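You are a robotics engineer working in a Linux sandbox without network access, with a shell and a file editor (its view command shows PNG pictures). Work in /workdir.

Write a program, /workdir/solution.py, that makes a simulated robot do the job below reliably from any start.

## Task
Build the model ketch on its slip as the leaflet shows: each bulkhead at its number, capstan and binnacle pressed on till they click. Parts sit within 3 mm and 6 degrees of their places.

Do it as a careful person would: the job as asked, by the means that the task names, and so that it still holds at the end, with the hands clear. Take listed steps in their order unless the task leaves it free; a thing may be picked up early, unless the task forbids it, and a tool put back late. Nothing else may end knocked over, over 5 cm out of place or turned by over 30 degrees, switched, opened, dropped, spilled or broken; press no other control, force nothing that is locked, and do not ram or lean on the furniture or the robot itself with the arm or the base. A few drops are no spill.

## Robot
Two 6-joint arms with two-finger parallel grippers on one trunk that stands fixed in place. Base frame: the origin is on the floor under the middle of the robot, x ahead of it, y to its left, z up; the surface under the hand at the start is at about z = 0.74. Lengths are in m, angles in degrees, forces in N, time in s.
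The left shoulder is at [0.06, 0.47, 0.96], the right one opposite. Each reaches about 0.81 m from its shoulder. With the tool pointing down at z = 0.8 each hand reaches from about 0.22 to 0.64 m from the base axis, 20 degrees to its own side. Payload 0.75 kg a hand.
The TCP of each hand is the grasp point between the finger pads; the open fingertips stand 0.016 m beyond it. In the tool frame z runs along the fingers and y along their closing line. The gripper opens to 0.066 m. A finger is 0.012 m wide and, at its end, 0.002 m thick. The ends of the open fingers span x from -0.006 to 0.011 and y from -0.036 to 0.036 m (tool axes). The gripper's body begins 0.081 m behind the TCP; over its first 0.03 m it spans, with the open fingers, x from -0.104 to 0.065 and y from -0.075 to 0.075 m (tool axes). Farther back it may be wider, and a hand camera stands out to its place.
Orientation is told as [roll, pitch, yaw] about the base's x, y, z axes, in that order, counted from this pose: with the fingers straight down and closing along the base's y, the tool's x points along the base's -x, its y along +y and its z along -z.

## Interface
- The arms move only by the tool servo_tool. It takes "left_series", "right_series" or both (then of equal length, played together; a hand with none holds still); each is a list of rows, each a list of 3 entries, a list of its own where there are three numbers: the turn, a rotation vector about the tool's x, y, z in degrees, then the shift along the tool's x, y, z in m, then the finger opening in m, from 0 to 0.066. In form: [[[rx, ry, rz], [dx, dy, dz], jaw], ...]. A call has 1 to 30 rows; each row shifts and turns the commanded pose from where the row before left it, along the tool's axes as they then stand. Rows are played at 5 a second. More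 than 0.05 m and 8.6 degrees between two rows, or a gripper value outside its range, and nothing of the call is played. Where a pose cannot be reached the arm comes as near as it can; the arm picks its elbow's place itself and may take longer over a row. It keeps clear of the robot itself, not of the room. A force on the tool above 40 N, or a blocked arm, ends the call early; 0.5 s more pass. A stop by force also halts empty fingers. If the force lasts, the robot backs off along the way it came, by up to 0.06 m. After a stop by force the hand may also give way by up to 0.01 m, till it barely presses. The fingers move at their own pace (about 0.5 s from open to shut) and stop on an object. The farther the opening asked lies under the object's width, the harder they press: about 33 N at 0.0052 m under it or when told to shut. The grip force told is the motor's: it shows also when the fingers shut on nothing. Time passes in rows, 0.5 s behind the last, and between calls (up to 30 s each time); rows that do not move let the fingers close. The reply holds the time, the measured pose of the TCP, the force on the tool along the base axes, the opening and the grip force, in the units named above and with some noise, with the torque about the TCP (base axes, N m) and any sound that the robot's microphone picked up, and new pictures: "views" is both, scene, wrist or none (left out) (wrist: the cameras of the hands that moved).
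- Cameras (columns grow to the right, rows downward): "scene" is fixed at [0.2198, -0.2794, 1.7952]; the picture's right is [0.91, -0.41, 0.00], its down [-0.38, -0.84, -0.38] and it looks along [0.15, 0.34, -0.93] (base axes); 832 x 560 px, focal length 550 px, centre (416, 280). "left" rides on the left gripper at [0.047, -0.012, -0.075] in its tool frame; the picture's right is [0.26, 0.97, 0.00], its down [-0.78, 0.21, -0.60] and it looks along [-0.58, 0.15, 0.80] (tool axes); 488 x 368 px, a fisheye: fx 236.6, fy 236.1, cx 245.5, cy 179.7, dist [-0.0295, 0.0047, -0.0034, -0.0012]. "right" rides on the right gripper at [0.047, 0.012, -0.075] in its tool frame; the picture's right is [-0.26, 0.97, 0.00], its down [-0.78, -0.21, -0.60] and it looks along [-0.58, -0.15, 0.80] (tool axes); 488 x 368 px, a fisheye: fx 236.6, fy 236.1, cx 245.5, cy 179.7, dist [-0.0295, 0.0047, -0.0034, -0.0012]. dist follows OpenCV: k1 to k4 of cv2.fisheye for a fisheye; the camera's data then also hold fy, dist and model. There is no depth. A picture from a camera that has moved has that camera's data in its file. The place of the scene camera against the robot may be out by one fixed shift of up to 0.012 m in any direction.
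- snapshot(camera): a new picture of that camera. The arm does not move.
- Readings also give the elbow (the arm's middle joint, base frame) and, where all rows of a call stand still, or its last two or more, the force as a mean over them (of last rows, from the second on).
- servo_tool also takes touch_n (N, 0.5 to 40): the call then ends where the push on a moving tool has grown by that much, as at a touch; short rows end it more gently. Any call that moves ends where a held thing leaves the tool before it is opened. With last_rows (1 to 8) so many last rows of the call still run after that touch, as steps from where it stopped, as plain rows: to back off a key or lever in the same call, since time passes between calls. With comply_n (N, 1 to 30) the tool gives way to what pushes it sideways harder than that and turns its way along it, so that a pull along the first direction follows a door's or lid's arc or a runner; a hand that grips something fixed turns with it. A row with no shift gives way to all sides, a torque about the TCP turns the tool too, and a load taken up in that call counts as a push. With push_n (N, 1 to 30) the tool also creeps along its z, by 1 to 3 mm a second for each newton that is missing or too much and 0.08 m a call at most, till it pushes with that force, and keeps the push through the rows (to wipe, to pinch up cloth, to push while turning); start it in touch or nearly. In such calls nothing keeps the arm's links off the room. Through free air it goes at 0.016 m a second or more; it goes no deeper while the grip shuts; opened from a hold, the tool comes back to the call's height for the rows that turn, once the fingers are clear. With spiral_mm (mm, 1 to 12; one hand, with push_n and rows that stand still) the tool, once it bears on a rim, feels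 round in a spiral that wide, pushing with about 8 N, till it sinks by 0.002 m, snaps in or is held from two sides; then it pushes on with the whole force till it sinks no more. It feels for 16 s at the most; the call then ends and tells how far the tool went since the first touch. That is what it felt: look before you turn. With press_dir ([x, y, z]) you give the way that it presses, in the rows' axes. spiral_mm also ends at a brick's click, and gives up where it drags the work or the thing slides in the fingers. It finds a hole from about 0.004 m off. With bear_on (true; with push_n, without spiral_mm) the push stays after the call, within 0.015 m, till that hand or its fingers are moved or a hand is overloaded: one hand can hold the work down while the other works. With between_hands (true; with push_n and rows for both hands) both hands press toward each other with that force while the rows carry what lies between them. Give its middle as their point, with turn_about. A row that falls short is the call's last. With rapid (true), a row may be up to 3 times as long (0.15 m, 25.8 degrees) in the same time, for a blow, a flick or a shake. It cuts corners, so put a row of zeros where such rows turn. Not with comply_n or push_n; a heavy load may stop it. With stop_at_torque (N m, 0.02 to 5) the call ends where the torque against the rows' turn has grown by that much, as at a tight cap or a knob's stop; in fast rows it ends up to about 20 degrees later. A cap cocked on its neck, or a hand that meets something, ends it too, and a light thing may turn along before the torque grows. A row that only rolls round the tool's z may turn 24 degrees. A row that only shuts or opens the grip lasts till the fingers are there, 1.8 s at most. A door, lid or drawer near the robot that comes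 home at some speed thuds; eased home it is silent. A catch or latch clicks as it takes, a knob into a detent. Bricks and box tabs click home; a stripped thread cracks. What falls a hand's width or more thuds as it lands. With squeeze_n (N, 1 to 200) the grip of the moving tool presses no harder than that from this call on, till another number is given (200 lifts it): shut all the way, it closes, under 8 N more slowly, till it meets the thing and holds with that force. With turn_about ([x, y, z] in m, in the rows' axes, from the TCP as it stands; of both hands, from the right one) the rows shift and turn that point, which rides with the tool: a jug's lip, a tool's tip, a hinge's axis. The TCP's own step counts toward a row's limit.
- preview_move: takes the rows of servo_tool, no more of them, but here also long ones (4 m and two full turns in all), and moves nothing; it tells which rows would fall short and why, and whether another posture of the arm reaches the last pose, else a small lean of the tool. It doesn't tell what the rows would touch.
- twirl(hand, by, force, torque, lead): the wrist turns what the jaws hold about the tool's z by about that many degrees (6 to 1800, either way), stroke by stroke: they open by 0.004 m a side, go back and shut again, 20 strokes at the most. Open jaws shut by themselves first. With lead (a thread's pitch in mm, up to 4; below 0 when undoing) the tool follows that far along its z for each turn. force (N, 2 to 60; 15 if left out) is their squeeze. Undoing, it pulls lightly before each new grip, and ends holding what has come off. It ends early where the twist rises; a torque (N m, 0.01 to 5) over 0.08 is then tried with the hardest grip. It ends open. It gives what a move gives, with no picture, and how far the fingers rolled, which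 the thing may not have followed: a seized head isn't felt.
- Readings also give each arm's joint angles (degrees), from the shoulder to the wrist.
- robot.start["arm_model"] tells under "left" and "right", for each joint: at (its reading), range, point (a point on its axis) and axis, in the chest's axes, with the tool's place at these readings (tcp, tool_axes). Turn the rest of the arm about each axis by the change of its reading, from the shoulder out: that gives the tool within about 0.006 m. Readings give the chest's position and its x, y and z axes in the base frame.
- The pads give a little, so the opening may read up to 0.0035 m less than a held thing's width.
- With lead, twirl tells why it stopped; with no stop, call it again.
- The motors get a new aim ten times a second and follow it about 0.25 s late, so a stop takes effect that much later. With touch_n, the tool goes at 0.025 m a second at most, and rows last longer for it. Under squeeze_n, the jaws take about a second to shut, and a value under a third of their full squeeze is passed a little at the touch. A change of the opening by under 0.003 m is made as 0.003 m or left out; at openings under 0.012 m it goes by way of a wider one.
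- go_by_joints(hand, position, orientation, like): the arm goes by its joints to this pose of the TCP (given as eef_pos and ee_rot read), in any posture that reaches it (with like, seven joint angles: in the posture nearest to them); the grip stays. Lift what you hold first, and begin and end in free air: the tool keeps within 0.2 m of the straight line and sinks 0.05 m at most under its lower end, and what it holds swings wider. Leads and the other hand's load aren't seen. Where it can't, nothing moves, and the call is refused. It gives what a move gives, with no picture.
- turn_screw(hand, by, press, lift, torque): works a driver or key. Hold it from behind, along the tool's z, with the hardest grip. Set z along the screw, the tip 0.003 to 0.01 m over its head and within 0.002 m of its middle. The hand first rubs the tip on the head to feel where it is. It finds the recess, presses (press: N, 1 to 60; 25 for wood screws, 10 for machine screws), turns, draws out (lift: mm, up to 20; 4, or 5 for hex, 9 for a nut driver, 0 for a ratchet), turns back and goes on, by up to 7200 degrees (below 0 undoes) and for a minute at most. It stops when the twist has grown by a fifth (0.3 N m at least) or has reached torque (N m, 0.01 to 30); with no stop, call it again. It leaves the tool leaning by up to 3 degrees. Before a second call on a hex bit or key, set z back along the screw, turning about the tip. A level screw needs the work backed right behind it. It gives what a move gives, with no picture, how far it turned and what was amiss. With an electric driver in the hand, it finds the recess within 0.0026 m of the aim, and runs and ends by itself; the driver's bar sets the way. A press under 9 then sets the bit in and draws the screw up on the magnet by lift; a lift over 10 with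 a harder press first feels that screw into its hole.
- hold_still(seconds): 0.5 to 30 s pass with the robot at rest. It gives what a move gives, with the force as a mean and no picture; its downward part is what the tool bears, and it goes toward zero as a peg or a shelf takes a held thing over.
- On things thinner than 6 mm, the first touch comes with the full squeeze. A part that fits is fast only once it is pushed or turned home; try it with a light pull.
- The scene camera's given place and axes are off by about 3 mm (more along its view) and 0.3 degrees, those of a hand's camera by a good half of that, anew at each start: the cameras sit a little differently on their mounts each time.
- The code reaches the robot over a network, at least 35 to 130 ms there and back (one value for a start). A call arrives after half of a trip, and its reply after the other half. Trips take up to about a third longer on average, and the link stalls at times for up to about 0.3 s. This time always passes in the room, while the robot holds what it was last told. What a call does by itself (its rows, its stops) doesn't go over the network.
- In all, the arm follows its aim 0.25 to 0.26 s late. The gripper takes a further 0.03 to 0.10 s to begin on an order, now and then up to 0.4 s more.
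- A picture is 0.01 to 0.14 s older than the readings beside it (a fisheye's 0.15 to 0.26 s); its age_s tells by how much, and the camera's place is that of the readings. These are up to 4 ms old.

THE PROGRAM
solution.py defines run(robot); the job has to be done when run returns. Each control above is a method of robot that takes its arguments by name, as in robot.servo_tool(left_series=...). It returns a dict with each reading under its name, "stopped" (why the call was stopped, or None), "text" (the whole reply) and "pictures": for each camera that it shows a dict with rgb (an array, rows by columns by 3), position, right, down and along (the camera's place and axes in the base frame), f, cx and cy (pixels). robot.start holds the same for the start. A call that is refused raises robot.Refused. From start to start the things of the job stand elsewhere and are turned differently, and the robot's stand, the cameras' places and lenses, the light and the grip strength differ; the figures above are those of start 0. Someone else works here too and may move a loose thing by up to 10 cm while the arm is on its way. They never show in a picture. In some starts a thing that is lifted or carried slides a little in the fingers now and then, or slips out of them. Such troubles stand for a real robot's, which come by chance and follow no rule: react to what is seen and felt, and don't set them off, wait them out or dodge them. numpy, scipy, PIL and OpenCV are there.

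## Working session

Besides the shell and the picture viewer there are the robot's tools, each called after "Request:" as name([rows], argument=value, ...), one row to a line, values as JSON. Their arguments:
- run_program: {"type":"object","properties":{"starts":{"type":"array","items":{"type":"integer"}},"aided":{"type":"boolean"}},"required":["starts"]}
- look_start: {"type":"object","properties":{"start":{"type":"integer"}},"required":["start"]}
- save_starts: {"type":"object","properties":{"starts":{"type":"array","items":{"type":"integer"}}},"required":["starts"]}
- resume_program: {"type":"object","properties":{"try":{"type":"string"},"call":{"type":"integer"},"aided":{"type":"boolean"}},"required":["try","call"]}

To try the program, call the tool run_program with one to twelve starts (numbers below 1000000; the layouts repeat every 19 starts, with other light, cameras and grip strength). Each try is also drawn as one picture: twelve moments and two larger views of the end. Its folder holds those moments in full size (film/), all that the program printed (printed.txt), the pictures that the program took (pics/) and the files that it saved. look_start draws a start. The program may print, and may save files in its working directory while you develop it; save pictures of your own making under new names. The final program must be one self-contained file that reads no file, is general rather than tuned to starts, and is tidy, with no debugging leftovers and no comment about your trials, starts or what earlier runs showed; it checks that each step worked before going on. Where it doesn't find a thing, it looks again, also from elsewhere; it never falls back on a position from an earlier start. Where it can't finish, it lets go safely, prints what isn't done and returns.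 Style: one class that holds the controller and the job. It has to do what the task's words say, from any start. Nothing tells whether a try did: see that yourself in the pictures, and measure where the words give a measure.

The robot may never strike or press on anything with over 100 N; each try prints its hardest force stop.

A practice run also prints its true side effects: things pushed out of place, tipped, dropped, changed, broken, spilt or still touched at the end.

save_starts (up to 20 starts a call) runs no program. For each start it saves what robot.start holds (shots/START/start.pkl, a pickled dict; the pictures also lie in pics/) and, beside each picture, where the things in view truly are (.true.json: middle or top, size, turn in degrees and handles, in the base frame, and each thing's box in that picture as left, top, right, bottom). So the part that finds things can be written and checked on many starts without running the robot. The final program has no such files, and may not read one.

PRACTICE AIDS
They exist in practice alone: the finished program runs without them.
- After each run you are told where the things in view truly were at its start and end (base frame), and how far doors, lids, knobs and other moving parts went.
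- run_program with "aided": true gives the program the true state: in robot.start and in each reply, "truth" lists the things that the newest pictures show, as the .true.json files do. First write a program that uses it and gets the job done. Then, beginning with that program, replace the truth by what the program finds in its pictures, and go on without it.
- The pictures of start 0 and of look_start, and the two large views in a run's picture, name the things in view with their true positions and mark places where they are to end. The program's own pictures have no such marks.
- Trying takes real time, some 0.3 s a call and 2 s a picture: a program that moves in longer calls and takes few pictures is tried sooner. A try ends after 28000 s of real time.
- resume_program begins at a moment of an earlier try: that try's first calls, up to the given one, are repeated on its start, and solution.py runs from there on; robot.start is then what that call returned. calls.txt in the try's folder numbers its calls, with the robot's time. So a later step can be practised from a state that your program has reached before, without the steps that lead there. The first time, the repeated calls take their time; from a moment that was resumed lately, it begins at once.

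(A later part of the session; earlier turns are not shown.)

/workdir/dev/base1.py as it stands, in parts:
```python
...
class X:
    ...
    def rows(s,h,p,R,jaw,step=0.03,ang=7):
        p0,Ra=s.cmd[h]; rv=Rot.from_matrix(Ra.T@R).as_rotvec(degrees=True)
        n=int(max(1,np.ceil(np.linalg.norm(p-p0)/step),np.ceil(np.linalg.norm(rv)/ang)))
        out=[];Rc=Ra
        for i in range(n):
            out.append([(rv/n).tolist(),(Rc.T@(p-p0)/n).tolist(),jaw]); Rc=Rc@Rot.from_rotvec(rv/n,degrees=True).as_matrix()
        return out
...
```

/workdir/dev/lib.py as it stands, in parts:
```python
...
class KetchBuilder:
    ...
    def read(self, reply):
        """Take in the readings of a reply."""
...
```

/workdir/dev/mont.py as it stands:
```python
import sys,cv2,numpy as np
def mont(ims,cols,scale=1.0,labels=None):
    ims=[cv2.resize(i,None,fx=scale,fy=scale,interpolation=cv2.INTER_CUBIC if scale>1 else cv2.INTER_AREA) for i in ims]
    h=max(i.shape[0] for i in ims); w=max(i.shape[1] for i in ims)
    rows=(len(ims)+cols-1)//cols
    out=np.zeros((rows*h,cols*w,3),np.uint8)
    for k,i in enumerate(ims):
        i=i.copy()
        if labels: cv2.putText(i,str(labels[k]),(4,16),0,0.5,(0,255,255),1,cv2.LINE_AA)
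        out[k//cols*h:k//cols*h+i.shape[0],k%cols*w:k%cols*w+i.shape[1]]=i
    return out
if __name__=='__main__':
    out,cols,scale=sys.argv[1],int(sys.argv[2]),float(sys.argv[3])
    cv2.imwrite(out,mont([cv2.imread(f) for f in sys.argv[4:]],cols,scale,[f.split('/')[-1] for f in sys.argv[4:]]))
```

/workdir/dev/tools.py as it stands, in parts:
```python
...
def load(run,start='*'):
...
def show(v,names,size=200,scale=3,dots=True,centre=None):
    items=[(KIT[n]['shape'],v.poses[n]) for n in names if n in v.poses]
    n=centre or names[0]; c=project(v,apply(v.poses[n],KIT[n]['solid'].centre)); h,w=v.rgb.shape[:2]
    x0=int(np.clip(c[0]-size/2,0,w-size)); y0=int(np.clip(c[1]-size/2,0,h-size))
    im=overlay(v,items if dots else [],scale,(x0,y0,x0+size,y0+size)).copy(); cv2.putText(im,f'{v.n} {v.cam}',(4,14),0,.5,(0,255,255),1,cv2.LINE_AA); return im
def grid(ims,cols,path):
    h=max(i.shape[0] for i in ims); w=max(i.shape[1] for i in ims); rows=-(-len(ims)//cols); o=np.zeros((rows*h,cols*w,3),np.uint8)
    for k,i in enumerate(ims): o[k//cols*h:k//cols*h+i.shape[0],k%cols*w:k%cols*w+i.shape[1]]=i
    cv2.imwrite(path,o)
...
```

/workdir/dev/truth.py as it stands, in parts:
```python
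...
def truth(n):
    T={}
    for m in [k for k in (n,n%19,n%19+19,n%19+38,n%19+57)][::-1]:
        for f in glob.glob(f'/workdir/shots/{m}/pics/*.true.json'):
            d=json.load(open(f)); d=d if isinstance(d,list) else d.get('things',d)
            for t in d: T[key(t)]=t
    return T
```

```bash
cd /workdir && awk -F'[][]' '$2>=405 && $2<=470' runs/038_start240/steps.txt | cut -c1-150; grep -E "plan_stand|^\[[0-9]*\] drag" runs/038_start240/log.txt | head -5 | cut -c1-150
```

```text
[405]       step [-0.5  0.7  0.6] [0.1 0.  0.2] lag 1.9 F [1.7, -1.4, 5.2] w 19.6
[406]       step [-1.   0.8 -1. ] [0.1 0.1 0.1] lag 1.3 F [-0.1, 0.3, 5.5] w 19.6
[408] plan_fit left bulkhead 6 -> (0.000 0.000 0.000 y0 t0) 0.0s
[408] fit left bulkhead 6 (0.000 0.000 0.000 y0 t0)
[408] travel left (0.409 0.153 0.911 y157 t0)
[409] travel right arr
[412]    see right slip 0.68/136 ok 0.4mm 0.1deg
[412]    see left slip 0.77/309 ok 0.5mm 0.1deg
[412] see_held left bulkhead 6 [rec rec]
[412]    see right bulkhead 6 0.74/130 ok 0.8mm 0.3deg
[412]    see left bulkhead 6 0.73/159 ok 0.2mm 0.6deg
[412] plan_fit left bulkhead 6 -> (0.000 0.000 0.000 y0 t0) 0.0s
[412] close_in left bulkhead 6 (0.386 0.163 0.776 y-113 t0) 0.05
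[414]       step [-0.7  1.3 66.7] [ 0.5  0.4 -0.1] lag -1.8 F [-4.3, 1.7, 2.3] w 4.9
[415]       step [-0.7  0.6 62.5] [ 0.6  0.5 -0.1] lag -2.5 F [-4.8, 3.5, 1.2] w 4.9
[416]       step [-0.1 -0.5 59.9] [ 0.5  0.4 -0.1] lag -1.6 F [-2.5, 1.3, 3.1] w 4.9
[417]       step [ 0.7 -1.4 57.7] [ 0.4  0.3 -0.1] lag -1.2 F [0.2, 0.6, 4.3] w 4.9
[418]       step [ 1.3 -1.4 56.6] [ 0.3  0.2 -0.1] lag 0.2 F [2.0, -2.9, 4.6] w 4.9
[419]       step [ 0.6  0.2 53.2] [ 0.3  0.2 -0.1] lag -0.7 F [2.4, -3.0, 4.1] w 4.9
[421]    see right slip 0.67/108 ok 0.3mm 0.0deg
[421]    see left slip 0.70/379 ok 0.5mm 0.1deg
[421] see_held left bulkhead 6 [rec rec]
[421]    see right bulkhead 6 0.62/124 ok 0.5mm 0.1deg
[421]    see left bulkhead 6 0.68/159 ok 0.3mm 0.1deg
[422]       step [ 0.4  0.7 51.8] [ 0.3  0.3 -0.1] lag 0.0 F [3.2, -2.4, 4.1] w 4.9
[423]       step [ 0.4  0.9 50.8] [ 0.4  0.4 -0.1] lag -0.8 F [-0.2, 0.2, 3.8] w 4.9
[424]       step [ 0.3  0.9 50.6] [ 0.4  0.4 -0.1] lag -0.8 F [-0.9, 0.7, 3.9] w 4.9
[425]       step [ 0.1  0.9 49.7] [ 0.5  0.4 -0.1] lag -1.6 F [-3.0, 4.2, 2.7] w 4.9
[426]       step [ 0.5 -0.5 46.7] [ 0.3  0.3 -0.1] lag 0.5 F [1.1, -0.5, 4.4] w 4.9
[427]       step [ 0.3 -1.3 42. ] [ 0.3  0.2 -0.2] lag 1.0 F [2.1, -0.4, 4.2] w 4.9
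[428]       step [-0.  -1.3 38.3] [ 0.3  0.2 -0.2] lag 2.3 F [1.7, -1.6, 4.0] w 4.9
[429]       step [-0.1 -1.2 32.4] [ 0.1  0.1 -0.2] lag 1.4 F [3.3, -2.1, 5.5] w 4.9
[430]       step [-0.  -1.2 31.4] [ 0.  -0.  -0.2] lag 2.2 F [3.2, -2.6, 4.4] w 4.9
[431]       step [ 0.2 -0.4 29.9] [ 0.  -0.  -0.1] lag 1.5 F [4.4, -4.7, 4.5] w 4.9
[432]       step [ 0.3  0.  28.6] [-0.  -0.1  0. ] lag 2.7 F [3.0, -2.2, 6.4] w 4.9
[433]       step [-1.   0.7 24.9] [0.1 0.2 0. ] lag 1.4 F [2.7, -2.4, 5.3] w 4.9
[434]       step [-1.1  1.2 24. ] [0.2 0.2 0. ] lag 3.0 F [-3.4, 3.7, 8.0] w 4.9
[435]       step [-0.5  0.7 23.7] [0.1 0.1 0. ] lag 5.3 F [-2.4, 2.1, 10.2] w 4.9
[436]       step [ 0.4  0.  23. ] [-0.  -0.1  0. ] lag 7.1 F [-6.4, 6.9, 10.7] w 4.9
[438]       step [ 4.5 -1.8 19.7] [-0.3 -0.6 -0.1] lag 6.0 F [8.0, -5.4, 12.3] w 4.9
[439] feel True 18 [ 5.8 -2.3 18.3] q3 86
[440]       step [ 7.9 -3.3 16. ] [-0.7 -1.2  0. ] lag 10.7 F [8.1, -4.7, 13.9] w 4.9
[440] push_home left bulkhead 6
[441]       press [ 0.9 -0.3 -1. ] [-0.3 -0.3 -0. ] lag 13.2 F [10.4, -5.6, 14.6] w 4.9
[442] let_go left slip
[443] withdraw left
[445] check_seat bulkhead 6 right left
[447]    see right slip 0.67/115 ok 0.4mm 0.2deg
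[447]    see left slip 0.76/349 ok 0.2mm 0.0deg
[447]    see right bulkhead 6 0.26/151 BAD 21.5mm 0.2deg
[447]    see left bulkhead 6 0.25/111 BAD 2.9mm 0.3deg
[447]    see right bulkhead 6 0.52/140 ok 8.1mm 14.0deg
[447]    see left bulkhead 6 0.23/145 BAD 8.7mm 3.8deg
[447] plan_carry bulkhead 6 -> [[left 0 31] 0.78] 0.2s
[447] take left bulkhead 6 0 31
[447] travel left (0.414 0.168 0.903 y165 t13)
[450]    see left slip 0.71/288 ok 0.4mm 0.0deg
[450]    see left bulkhead 6 0.21/112 BAD 5.6mm 14.9deg
[450]    see left slip 0.72/284 ok 0.1mm 0.0deg
[450]    see left bulkhead 6 0.27/140 BAD 9.6mm 4.8deg
[450]    see left slip 0.71/282 ok 0.1mm 0.0deg
[450] TROUBLE RuntimeError('the bulkhead 6 is not where it was')
[450] recover
[450] overview
[450] travel left arr
[451] travel right arr
[453] verify bulkhead 6
[453] look arr [bulkhead 6] []
[453] travel left arr
[456]    see left rack 0.79/326 ok 0.6mm 0.2deg
[456]    see left slip 0.00/0 BAD 0.0mm 0.0deg
[456]    see left rack 0.79/327 ok 0.0mm 0.1deg
[456]    see left bulkhead 6 0.56/108 ok 20.9mm 0.9deg
[456] look arr [bulkhead 6] [arr]
[456] travel left arr
[458]    see left rack 0.84/462 ok 1.9mm 0.3deg
[458]    see left slip 0.00/0 BAD 0.0mm 0.0deg
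[458]    see left rack 0.84/448 ok 0.2mm 0.0deg
[458]    see left bulkhead 6 0.71/83 ok 4.4mm 2.4deg
[458] found bulkhead 6 (0.333 0.386 0.723 y-4 t1) [-124.8  221.3   -5.7] 3s
[458] plan_carry bulkhead 6 -> [None inf] 0.6s
[458] plan_stand rack list -> None 0.2s
[458] plan_stand slip list -> None 0.0s
[458] plan_pick bulkhead 6 -> [[left 0 1 (0.003 -0.000 -0.002 y5 t4)] 4.78] 3.8s
[458] take left bulkhead 6 0 1 (0.003 -0.000 -0.002 y5 t4)
[458] travel left (0.332 0.404 0.829 y81 t7)
[460]    see left rack 0.81/536 ok 0.4mm 0.1deg
[460]    see left bulkhead 6 0.80/73 ok 0.5mm 0.2deg
[462]       step [ 0.5  0.1 12.4] [-0.2  0.   0.1] lag 1.4 F [2.6, -2.4, 4.4] w 20.3
[463]       step [0.3 0.2 8.6] [-0.2  0.   0.1] lag 1.6 F [2.9, -1.9, 5.9] w 20.3
[464]       step [-0.3  0.5  4.8] [-0.2  0.   0.3] lag 1.8 F [3.3, -0.7, 5.3] w 20.3
[465]       step [-1.   1.   0.3] [-0.1  0.2  0.3] lag 1.3 F [-1.1, 0.3, 6.3] w 20.3
[466] TROUBLE RuntimeError('the fingers missed the bulkhead 6')
[466] recover
[466] withdraw left
[468] overview
[468] travel left arr
[470] verify bulkhead 6
[470] look arr [bulkhead 6] []
[470] travel left arr
[41] plan_stand slip list -> (0.346 0.075 0.740 y-114 t0) 0.4s
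[41] drag slip (0.346 0.075 0.740 y-114 t0)
[53] plan_stand slip list -> None 0.1s
[458] plan_stand rack list -> None 0.2s
[458] plan_stand slip list -> None 0.0s
```

```bash
cd /workdir/dev && cat > c64.py <<'E'
from tools import *
V=load(38,240)
ims=[]
for v in V:
    if v.n in (420,421,446,447,450,456) and hasattr(v,'poses'):
        ims.append(show(v,['bulkhead 6'],200,2.5,v.n<430))
    if 419<v.n<452: print(v.n,v.cam,v.truth['bulkhead 6'],v.truth['slip']['centre'],v.truth['slip']['yaw'],v.truth['bulkhead 5']['centre'])
grid(ims[:6],3,'../v/a.png')
E
python3 c64.py
```

```text
420 right {'name': 'bulkhead', 'centre': [0.385, 0.163, 0.854], 'size': [0.006, 0.09, 0.05], 'yaw': 67.0, 'tilt': 1, 'foot_top_z': [0.829, 0.879]} [0.347, 0.078, 0.791] -114.0 [0.368, 0.125, 0.801]
421 left {'name': 'bulkhead', 'centre': [0.385, 0.163, 0.854], 'size': [0.006, 0.09, 0.05], 'yaw': 67.0, 'tilt': 1, 'foot_top_z': [0.829, 0.879]} [0.347, 0.078, 0.791] -114.0 [0.368, 0.125, 0.801]
446 right {'name': 'bulkhead', 'centre': [0.457, 0.165, 0.754], 'size': [0.006, 0.09, 0.05], 'yaw': 156.0, 'tilt': 105, 'foot_top_z': [0.74, 0.769]} [0.347, 0.078, 0.791] -114.0 [0.367, 0.125, 0.801]
447 left {'name': 'bulkhead', 'centre': [0.457, 0.165, 0.754], 'size': [0.006, 0.09, 0.05], 'yaw': 156.0, 'tilt': 105, 'foot_top_z': [0.74, 0.769]} [0.347, 0.078, 0.791] -114.0 [0.367, 0.125, 0.801]
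450 left {'name': 'bulkhead', 'centre': [0.457, 0.165, 0.754], 'size': [0.006, 0.09, 0.05], 'yaw': 156.0, 'tilt': 105, 'foot_top_z': [0.74, 0.769]} [0.347, 0.078, 0.791] -114.0 [0.367, 0.125, 0.801]
```

View /workdir/v/a.png

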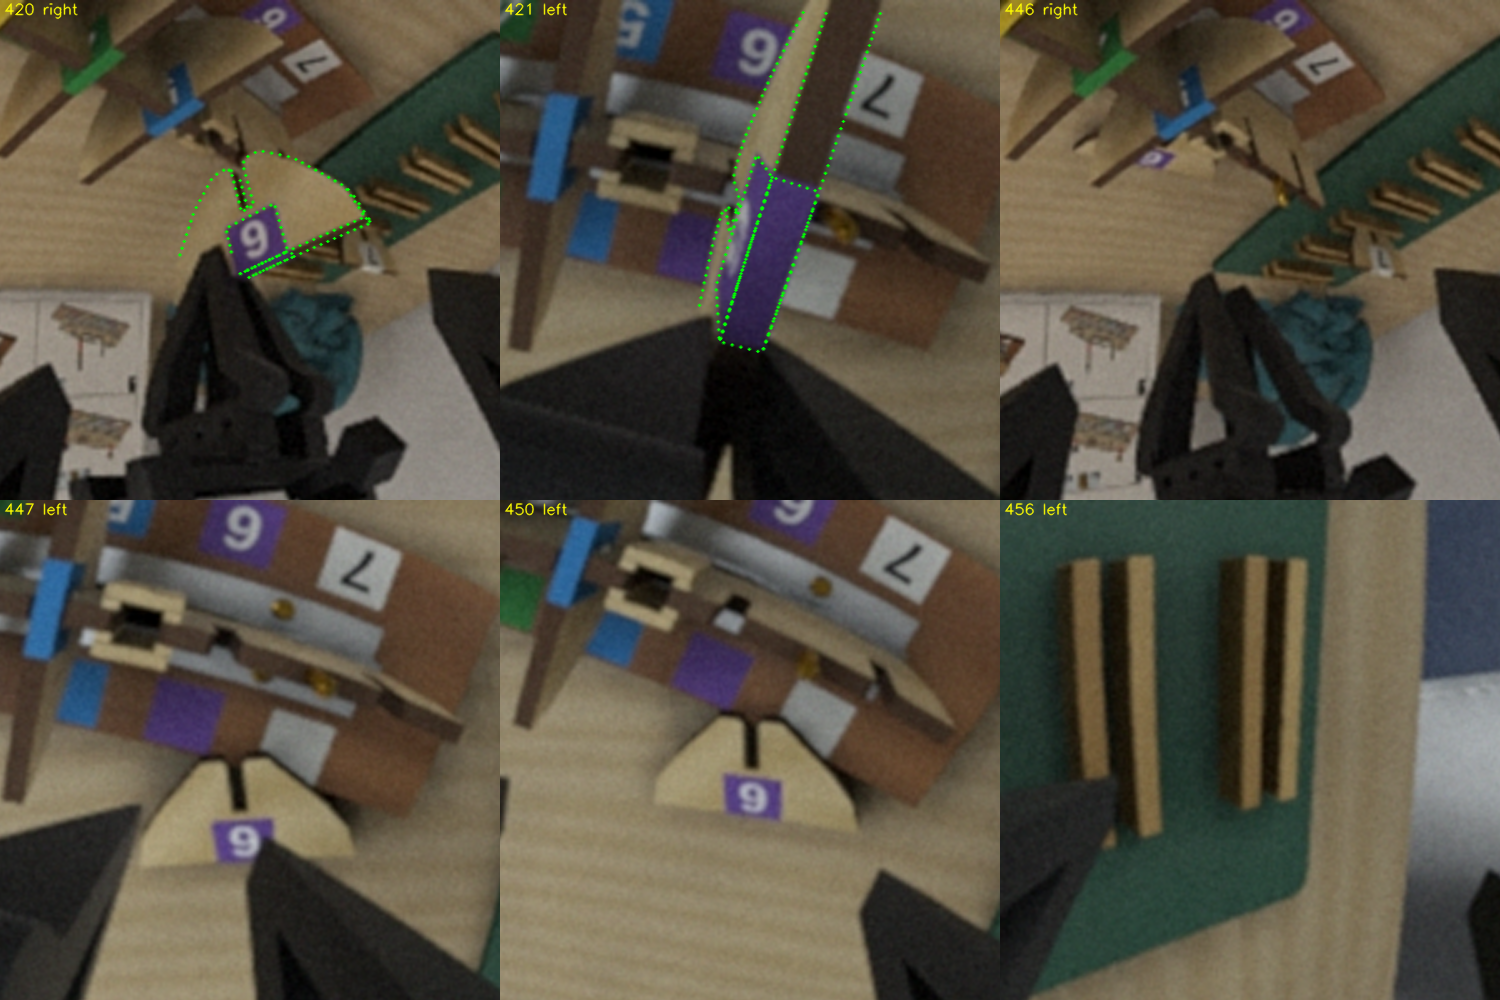

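```bash
cd /workdir/dev && cat > c69.py <<'E'
import re,glob,collections,sys
import numpy as np
st=collections.defaultdict(lambda:[0,0,0,0]); rows=[]; lat=collections.defaultdict(list)
for f in sorted(glob.glob('../runs/03[0-9]_start*/steps.txt')+glob.glob('../runs/0[4-9][0-9]_start*/steps.txt')):
    if len(sys.argv)>1 and f.split('/')[2][:3]<sys.argv[1]: continue
    L=open(f).read().split('\n'); part=None
    for i,l in enumerate(L):
        m=re.match(r'\[\d+\] fit \w+ (.*?) \(',l)
        if m: part=m.group(1)
        m=re.match(r'\[(\d+)\] feel (\w+) (\d+) \[(.*?)\]',l)
        if not m: continue
        n,cnt=int(m.group(1)),int(m.group(3)); steps=[]; j=i-1
        while ' step ' in L[j] and int(re.match(r'\[(\d+)',L[j]).group(1))>n-cnt: steps.insert(0,L[j]); j-=1
        ns=[int(re.match(r'\[(\d+)',s).group(1)) for s in steps]; rubs=cnt-len(steps); kind=part.split()[0] if 'bulk' in part else part
        e=np.array(m.group(4).split(),float); s=st[kind]; s[0]+=1
        nxt=next((x for x in L[i+1:] if re.search('MOUNTED|TROUBLE|plan_carry|feel |plan_press',x)),'')
        if m.group(2)=='True': lat[kind].append(np.hypot(*e[:2]))
        if rubs:
            s[1]+=1; s[2]+=m.group(2)=='True'
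            k=next((k for k in range(len(ns)-1) if ns[k+1]-ns[k]>1),len(ns)-1)
            rows.append((kind,f.split('/')[2],n,rubs,re.search(r'step (\[.*?\])',steps[k]).group(1),m.group(2),e,nxt[:70]))
for k,v in st.items(): print(k,'feels %d rubbed %d rub ok %d'%tuple(v[:3]),'lateral at True: p50 %.1f p95 %.1f max'%tuple(np.percentile(lat[k],[50,95])),np.sort(lat[k])[-4:].round(1))
for r in sorted(rows,key=lambda r:r[0]): print(*r)
E
python3 c69.py
```

```text
Traceback (most recent call last):
  File "/workdir/dev/c69.py", line 21, in <module>
    rows.append((kind,f.split('/')[2],n,rubs,re.search(r'step (\[.*?\])',steps[k]).group(1),m.group(2),e,nxt[:70]))
                                                                         ~~~~~^^^
IndexError: list index out of range
```

```bash
cd /workdir && sed -n '/checkpoint short mast/,$p' runs/038_start239/log.txt | cut -c1-200 | head -70; grep -h -B1 TROUBLE runs/038_start23[257]/log.txt | cut -c1-200;  sed -n '1,/checkpoint short mast/p' runs/038_start239/log.txt | grep -B1 TROUBLE | cut -c1-200
```

```text
[866] == checkpoint short mast
[866] plan_carry short mast -> [[right 6 42] 1.63] 0.8s
[867] REPLY servo_tool None ['stops so far: 1, the hardest at 40 N']
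[868] REPLY servo_tool None ['stops so far: 1, the hardest at 40 N']
[869] REPLY servo_tool None ['stops so far: 1, the hardest at 40 N']
[870] REPLY servo_tool None ['stops so far: 1, the hardest at 40 N']
[872] REPLY servo_tool None ['stops so far: 1, the hardest at 40 N']
[873] REPLY servo_tool None ['stops so far: 1, the hardest at 40 N']
[874] REPLY servo_tool None ['stops so far: 1, the hardest at 40 N']
[875] REPLY servo_tool None ['stops so far: 1, the hardest at 40 N']
[876] REPLY servo_tool None ['stops so far: 1, the hardest at 40 N']
[877] REPLY servo_tool None ['stops so far: 1, the hardest at 40 N']
[878] REPLY servo_tool None ['stops so far: 1, the hardest at 40 N']
[879] REPLY servo_tool None ['stops so far: 1, the hardest at 40 N']
[880] REPLY servo_tool None ['stops so far: 1, the hardest at 40 N']
[881] REPLY servo_tool None ['stops so far: 1, the hardest at 40 N']
[882] REPLY servo_tool None ['stops so far: 1, the hardest at 40 N']
[883] REPLY servo_tool None ['stops so far: 1, the hardest at 40 N']
[886] REPLY servo_tool None ['stops so far: 1, the hardest at 40 N']
[887] REPLY servo_tool None ['stops so far: 1, the hardest at 40 N']
[888] REPLY servo_tool None ['stops so far: 1, the hardest at 40 N']
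[889] REPLY servo_tool None ['stops so far: 1, the hardest at 40 N']
[889] TROUBLE RuntimeError('the right hand met something on its way down')
[890] REPLY servo_tool None ['stops so far: 1, the hardest at 40 N']
[891] REPLY servo_tool None ['stops so far: 1, the hardest at 40 N']
[892] REPLY servo_tool None ['stops so far: 1, the hardest at 40 N']
[893] REPLY servo_tool None ['stops so far: 1, the hardest at 40 N']
[895] plan_relay right short mast (0.007 -0.000 0.070 y-1 t55) 0.01 arr -> [(0.458 -0.307 0.749 y-90 t16) 25.08] 1.7s
[895] plan_detour right short mast (0.007 -0.000 0.070 y-1 t55) 0.01 -> [fn right short mast (0.329 0.015 1.019 y-107 t22)] 6.1s
[895] hand_over right short mast (0.329 0.015 1.019 y-107 t22) 8 10
[896] REPLY servo_tool None ['stops so far: 1, the hardest at 40 N']
[897] REPLY servo_tool None ['stops so far: 1, the hardest at 40 N']
[898] REPLY servo_tool None ['stops so far: 1, the hardest at 40 N']
[901] REPLY servo_tool None ['stops so far: 1, the hardest at 40 N']
[902] REPLY servo_tool None ['stops so far: 1, the hardest at 40 N']
[903] REPLY servo_tool None ['stops so far: 1, the hardest at 40 N']
[904] REPLY servo_tool None ['stops so far: 1, the hardest at 40 N']
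[905] REPLY servo_tool None ['stops so far: 1, the hardest at 40 N']
[906] REPLY servo_tool None ['stops so far: 1, the hardest at 40 N']
[907] REPLY servo_tool None ['stops so far: 1, the hardest at 40 N']
[908] REPLY servo_tool None ['stops so far: 1, the hardest at 40 N']
[909] REPLY servo_tool None ['stops so far: 1, the hardest at 40 N']
[910] REPLY servo_tool None ['stops so far: 1, the hardest at 40 N']
[911] REPLY servo_tool None ['stops so far: 1, the hardest at 40 N']
[914] REPLY servo_tool None ['stops so far: 1, the hardest at 40 N']
[915] REPLY servo_tool None ['stops so far: 1, the hardest at 40 N']
[916] REPLY servo_tool None ['stops so far: 1, the hardest at 40 N']
[917] REPLY servo_tool None ['stops so far: 1, the hardest at 40 N']
[918] REPLY servo_tool None ['stops so far: 1, the hardest at 40 N']
[919] REPLY servo_tool None ['stops so far: 1, the hardest at 40 N']
[920] REPLY servo_tool None ['stops so far: 1, the hardest at 40 N']
[921] REPLY servo_tool None ['stops so far: 1, the hardest at 40 N']
[924] REPLY servo_tool None ['stops so far: 1, the hardest at 40 N']
[925] REPLY servo_tool None ['stops so far: 1, the hardest at 40 N']
[926] REPLY servo_tool None ['stops so far: 1, the hardest at 40 N']
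[927] REPLY servo_tool None ['stops so far: 1, the hardest at 40 N']
[928] REPLY servo_tool None ['stops so far: 1, the hardest at 40 N']
[929] REPLY servo_tool None ['stops so far: 1, the hardest at 40 N']
[930] REPLY servo_tool None ['stops so far: 1, the hardest at 40 N']
[931] REPLY servo_tool None ['stops so far: 1, the hardest at 40 N']
[931] feel True 8 [ 0.2 -0.4 23.7] q3 102
[932] REPLY servo_tool None ['stops so far: 1, the hardest at 40 N']
[933] REPLY servo_tool None ['stops so far: 1, the hardest at 40 N']
[934] REPLY servo_tool None ['stops so far: 1, the hardest at 40 N']
[935] REPLY servo_tool None ['stops so far: 1, the hardest at 40 N']
[936] REPLY servo_tool None ['stops so far: 1, the hardest at 40 N']
[937] REPLY servo_tool None ['stops so far: 1, the hardest at 40 N']
[938] REPLY servo_tool None ['stops so far: 1, the hardest at 40 N']
[939] REPLY servo_tool None ['stops so far: 1, the hardest at 40 N']
[940] REPLY servo_tool None ['stops so far: 1, the hardest at 40 N']
[441] plan_stand slip list -> None 0.4s
[443] TROUBLE RuntimeError('the deck is not where it was')
--
[503] feel False 7 [ 1.2  1.3 15.2] q3 74
[506] TROUBLE RuntimeError('the deck did not go in')
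--
[531] plan_carry binnacle -> [[right 0 29] 5.16] 0.9s
[536] TROUBLE RuntimeError('the binnacle is not where it was')
[429] REPLY servo_tool stopped in row 14 (right hand): the held thing left the tool; the commanded pose is now the measured one ['stopped in row 14 (right hand): the held thing left the tool; the comm
[429] TROUBLE RuntimeError('the right arm stopped short: stopped in row 14 (right hand): the held thing left the tool; the commanded pose is now the measured one')
--
[550] REPLY servo_tool stopped in row 4 (left hand): the force on the tool passed its limit at 40 N (the readings are from after the stop) (hand on the other arm); the commanded pose is now the measur
[550] TROUBLE RuntimeError('the left arm stopped short: stopped in row 4 (left hand): the force on the tool passed its limit at 40 N (the readings are from after the stop) (hand on the other arm); the
--
[608] REPLY servo_tool None ['stops so far: 1, the hardest at 40 N']
[610] TROUBLE RuntimeError('the binnacle did not go in')
--
[695] REPLY servo_tool None ['stops so far: 1, the hardest at 40 N']
[697] TROUBLE RuntimeError('the cabin did not go in')
--
[787] REPLY servo_tool None ['stops so far: 1, the hardest at 40 N']
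[789] TROUBLE RuntimeError('the dinghy did not go in')
--
[815] REPLY servo_tool None ['stops so far: 1, the hardest at 40 N']
[817] TROUBLE RuntimeError('the dinghy did not go in')
```

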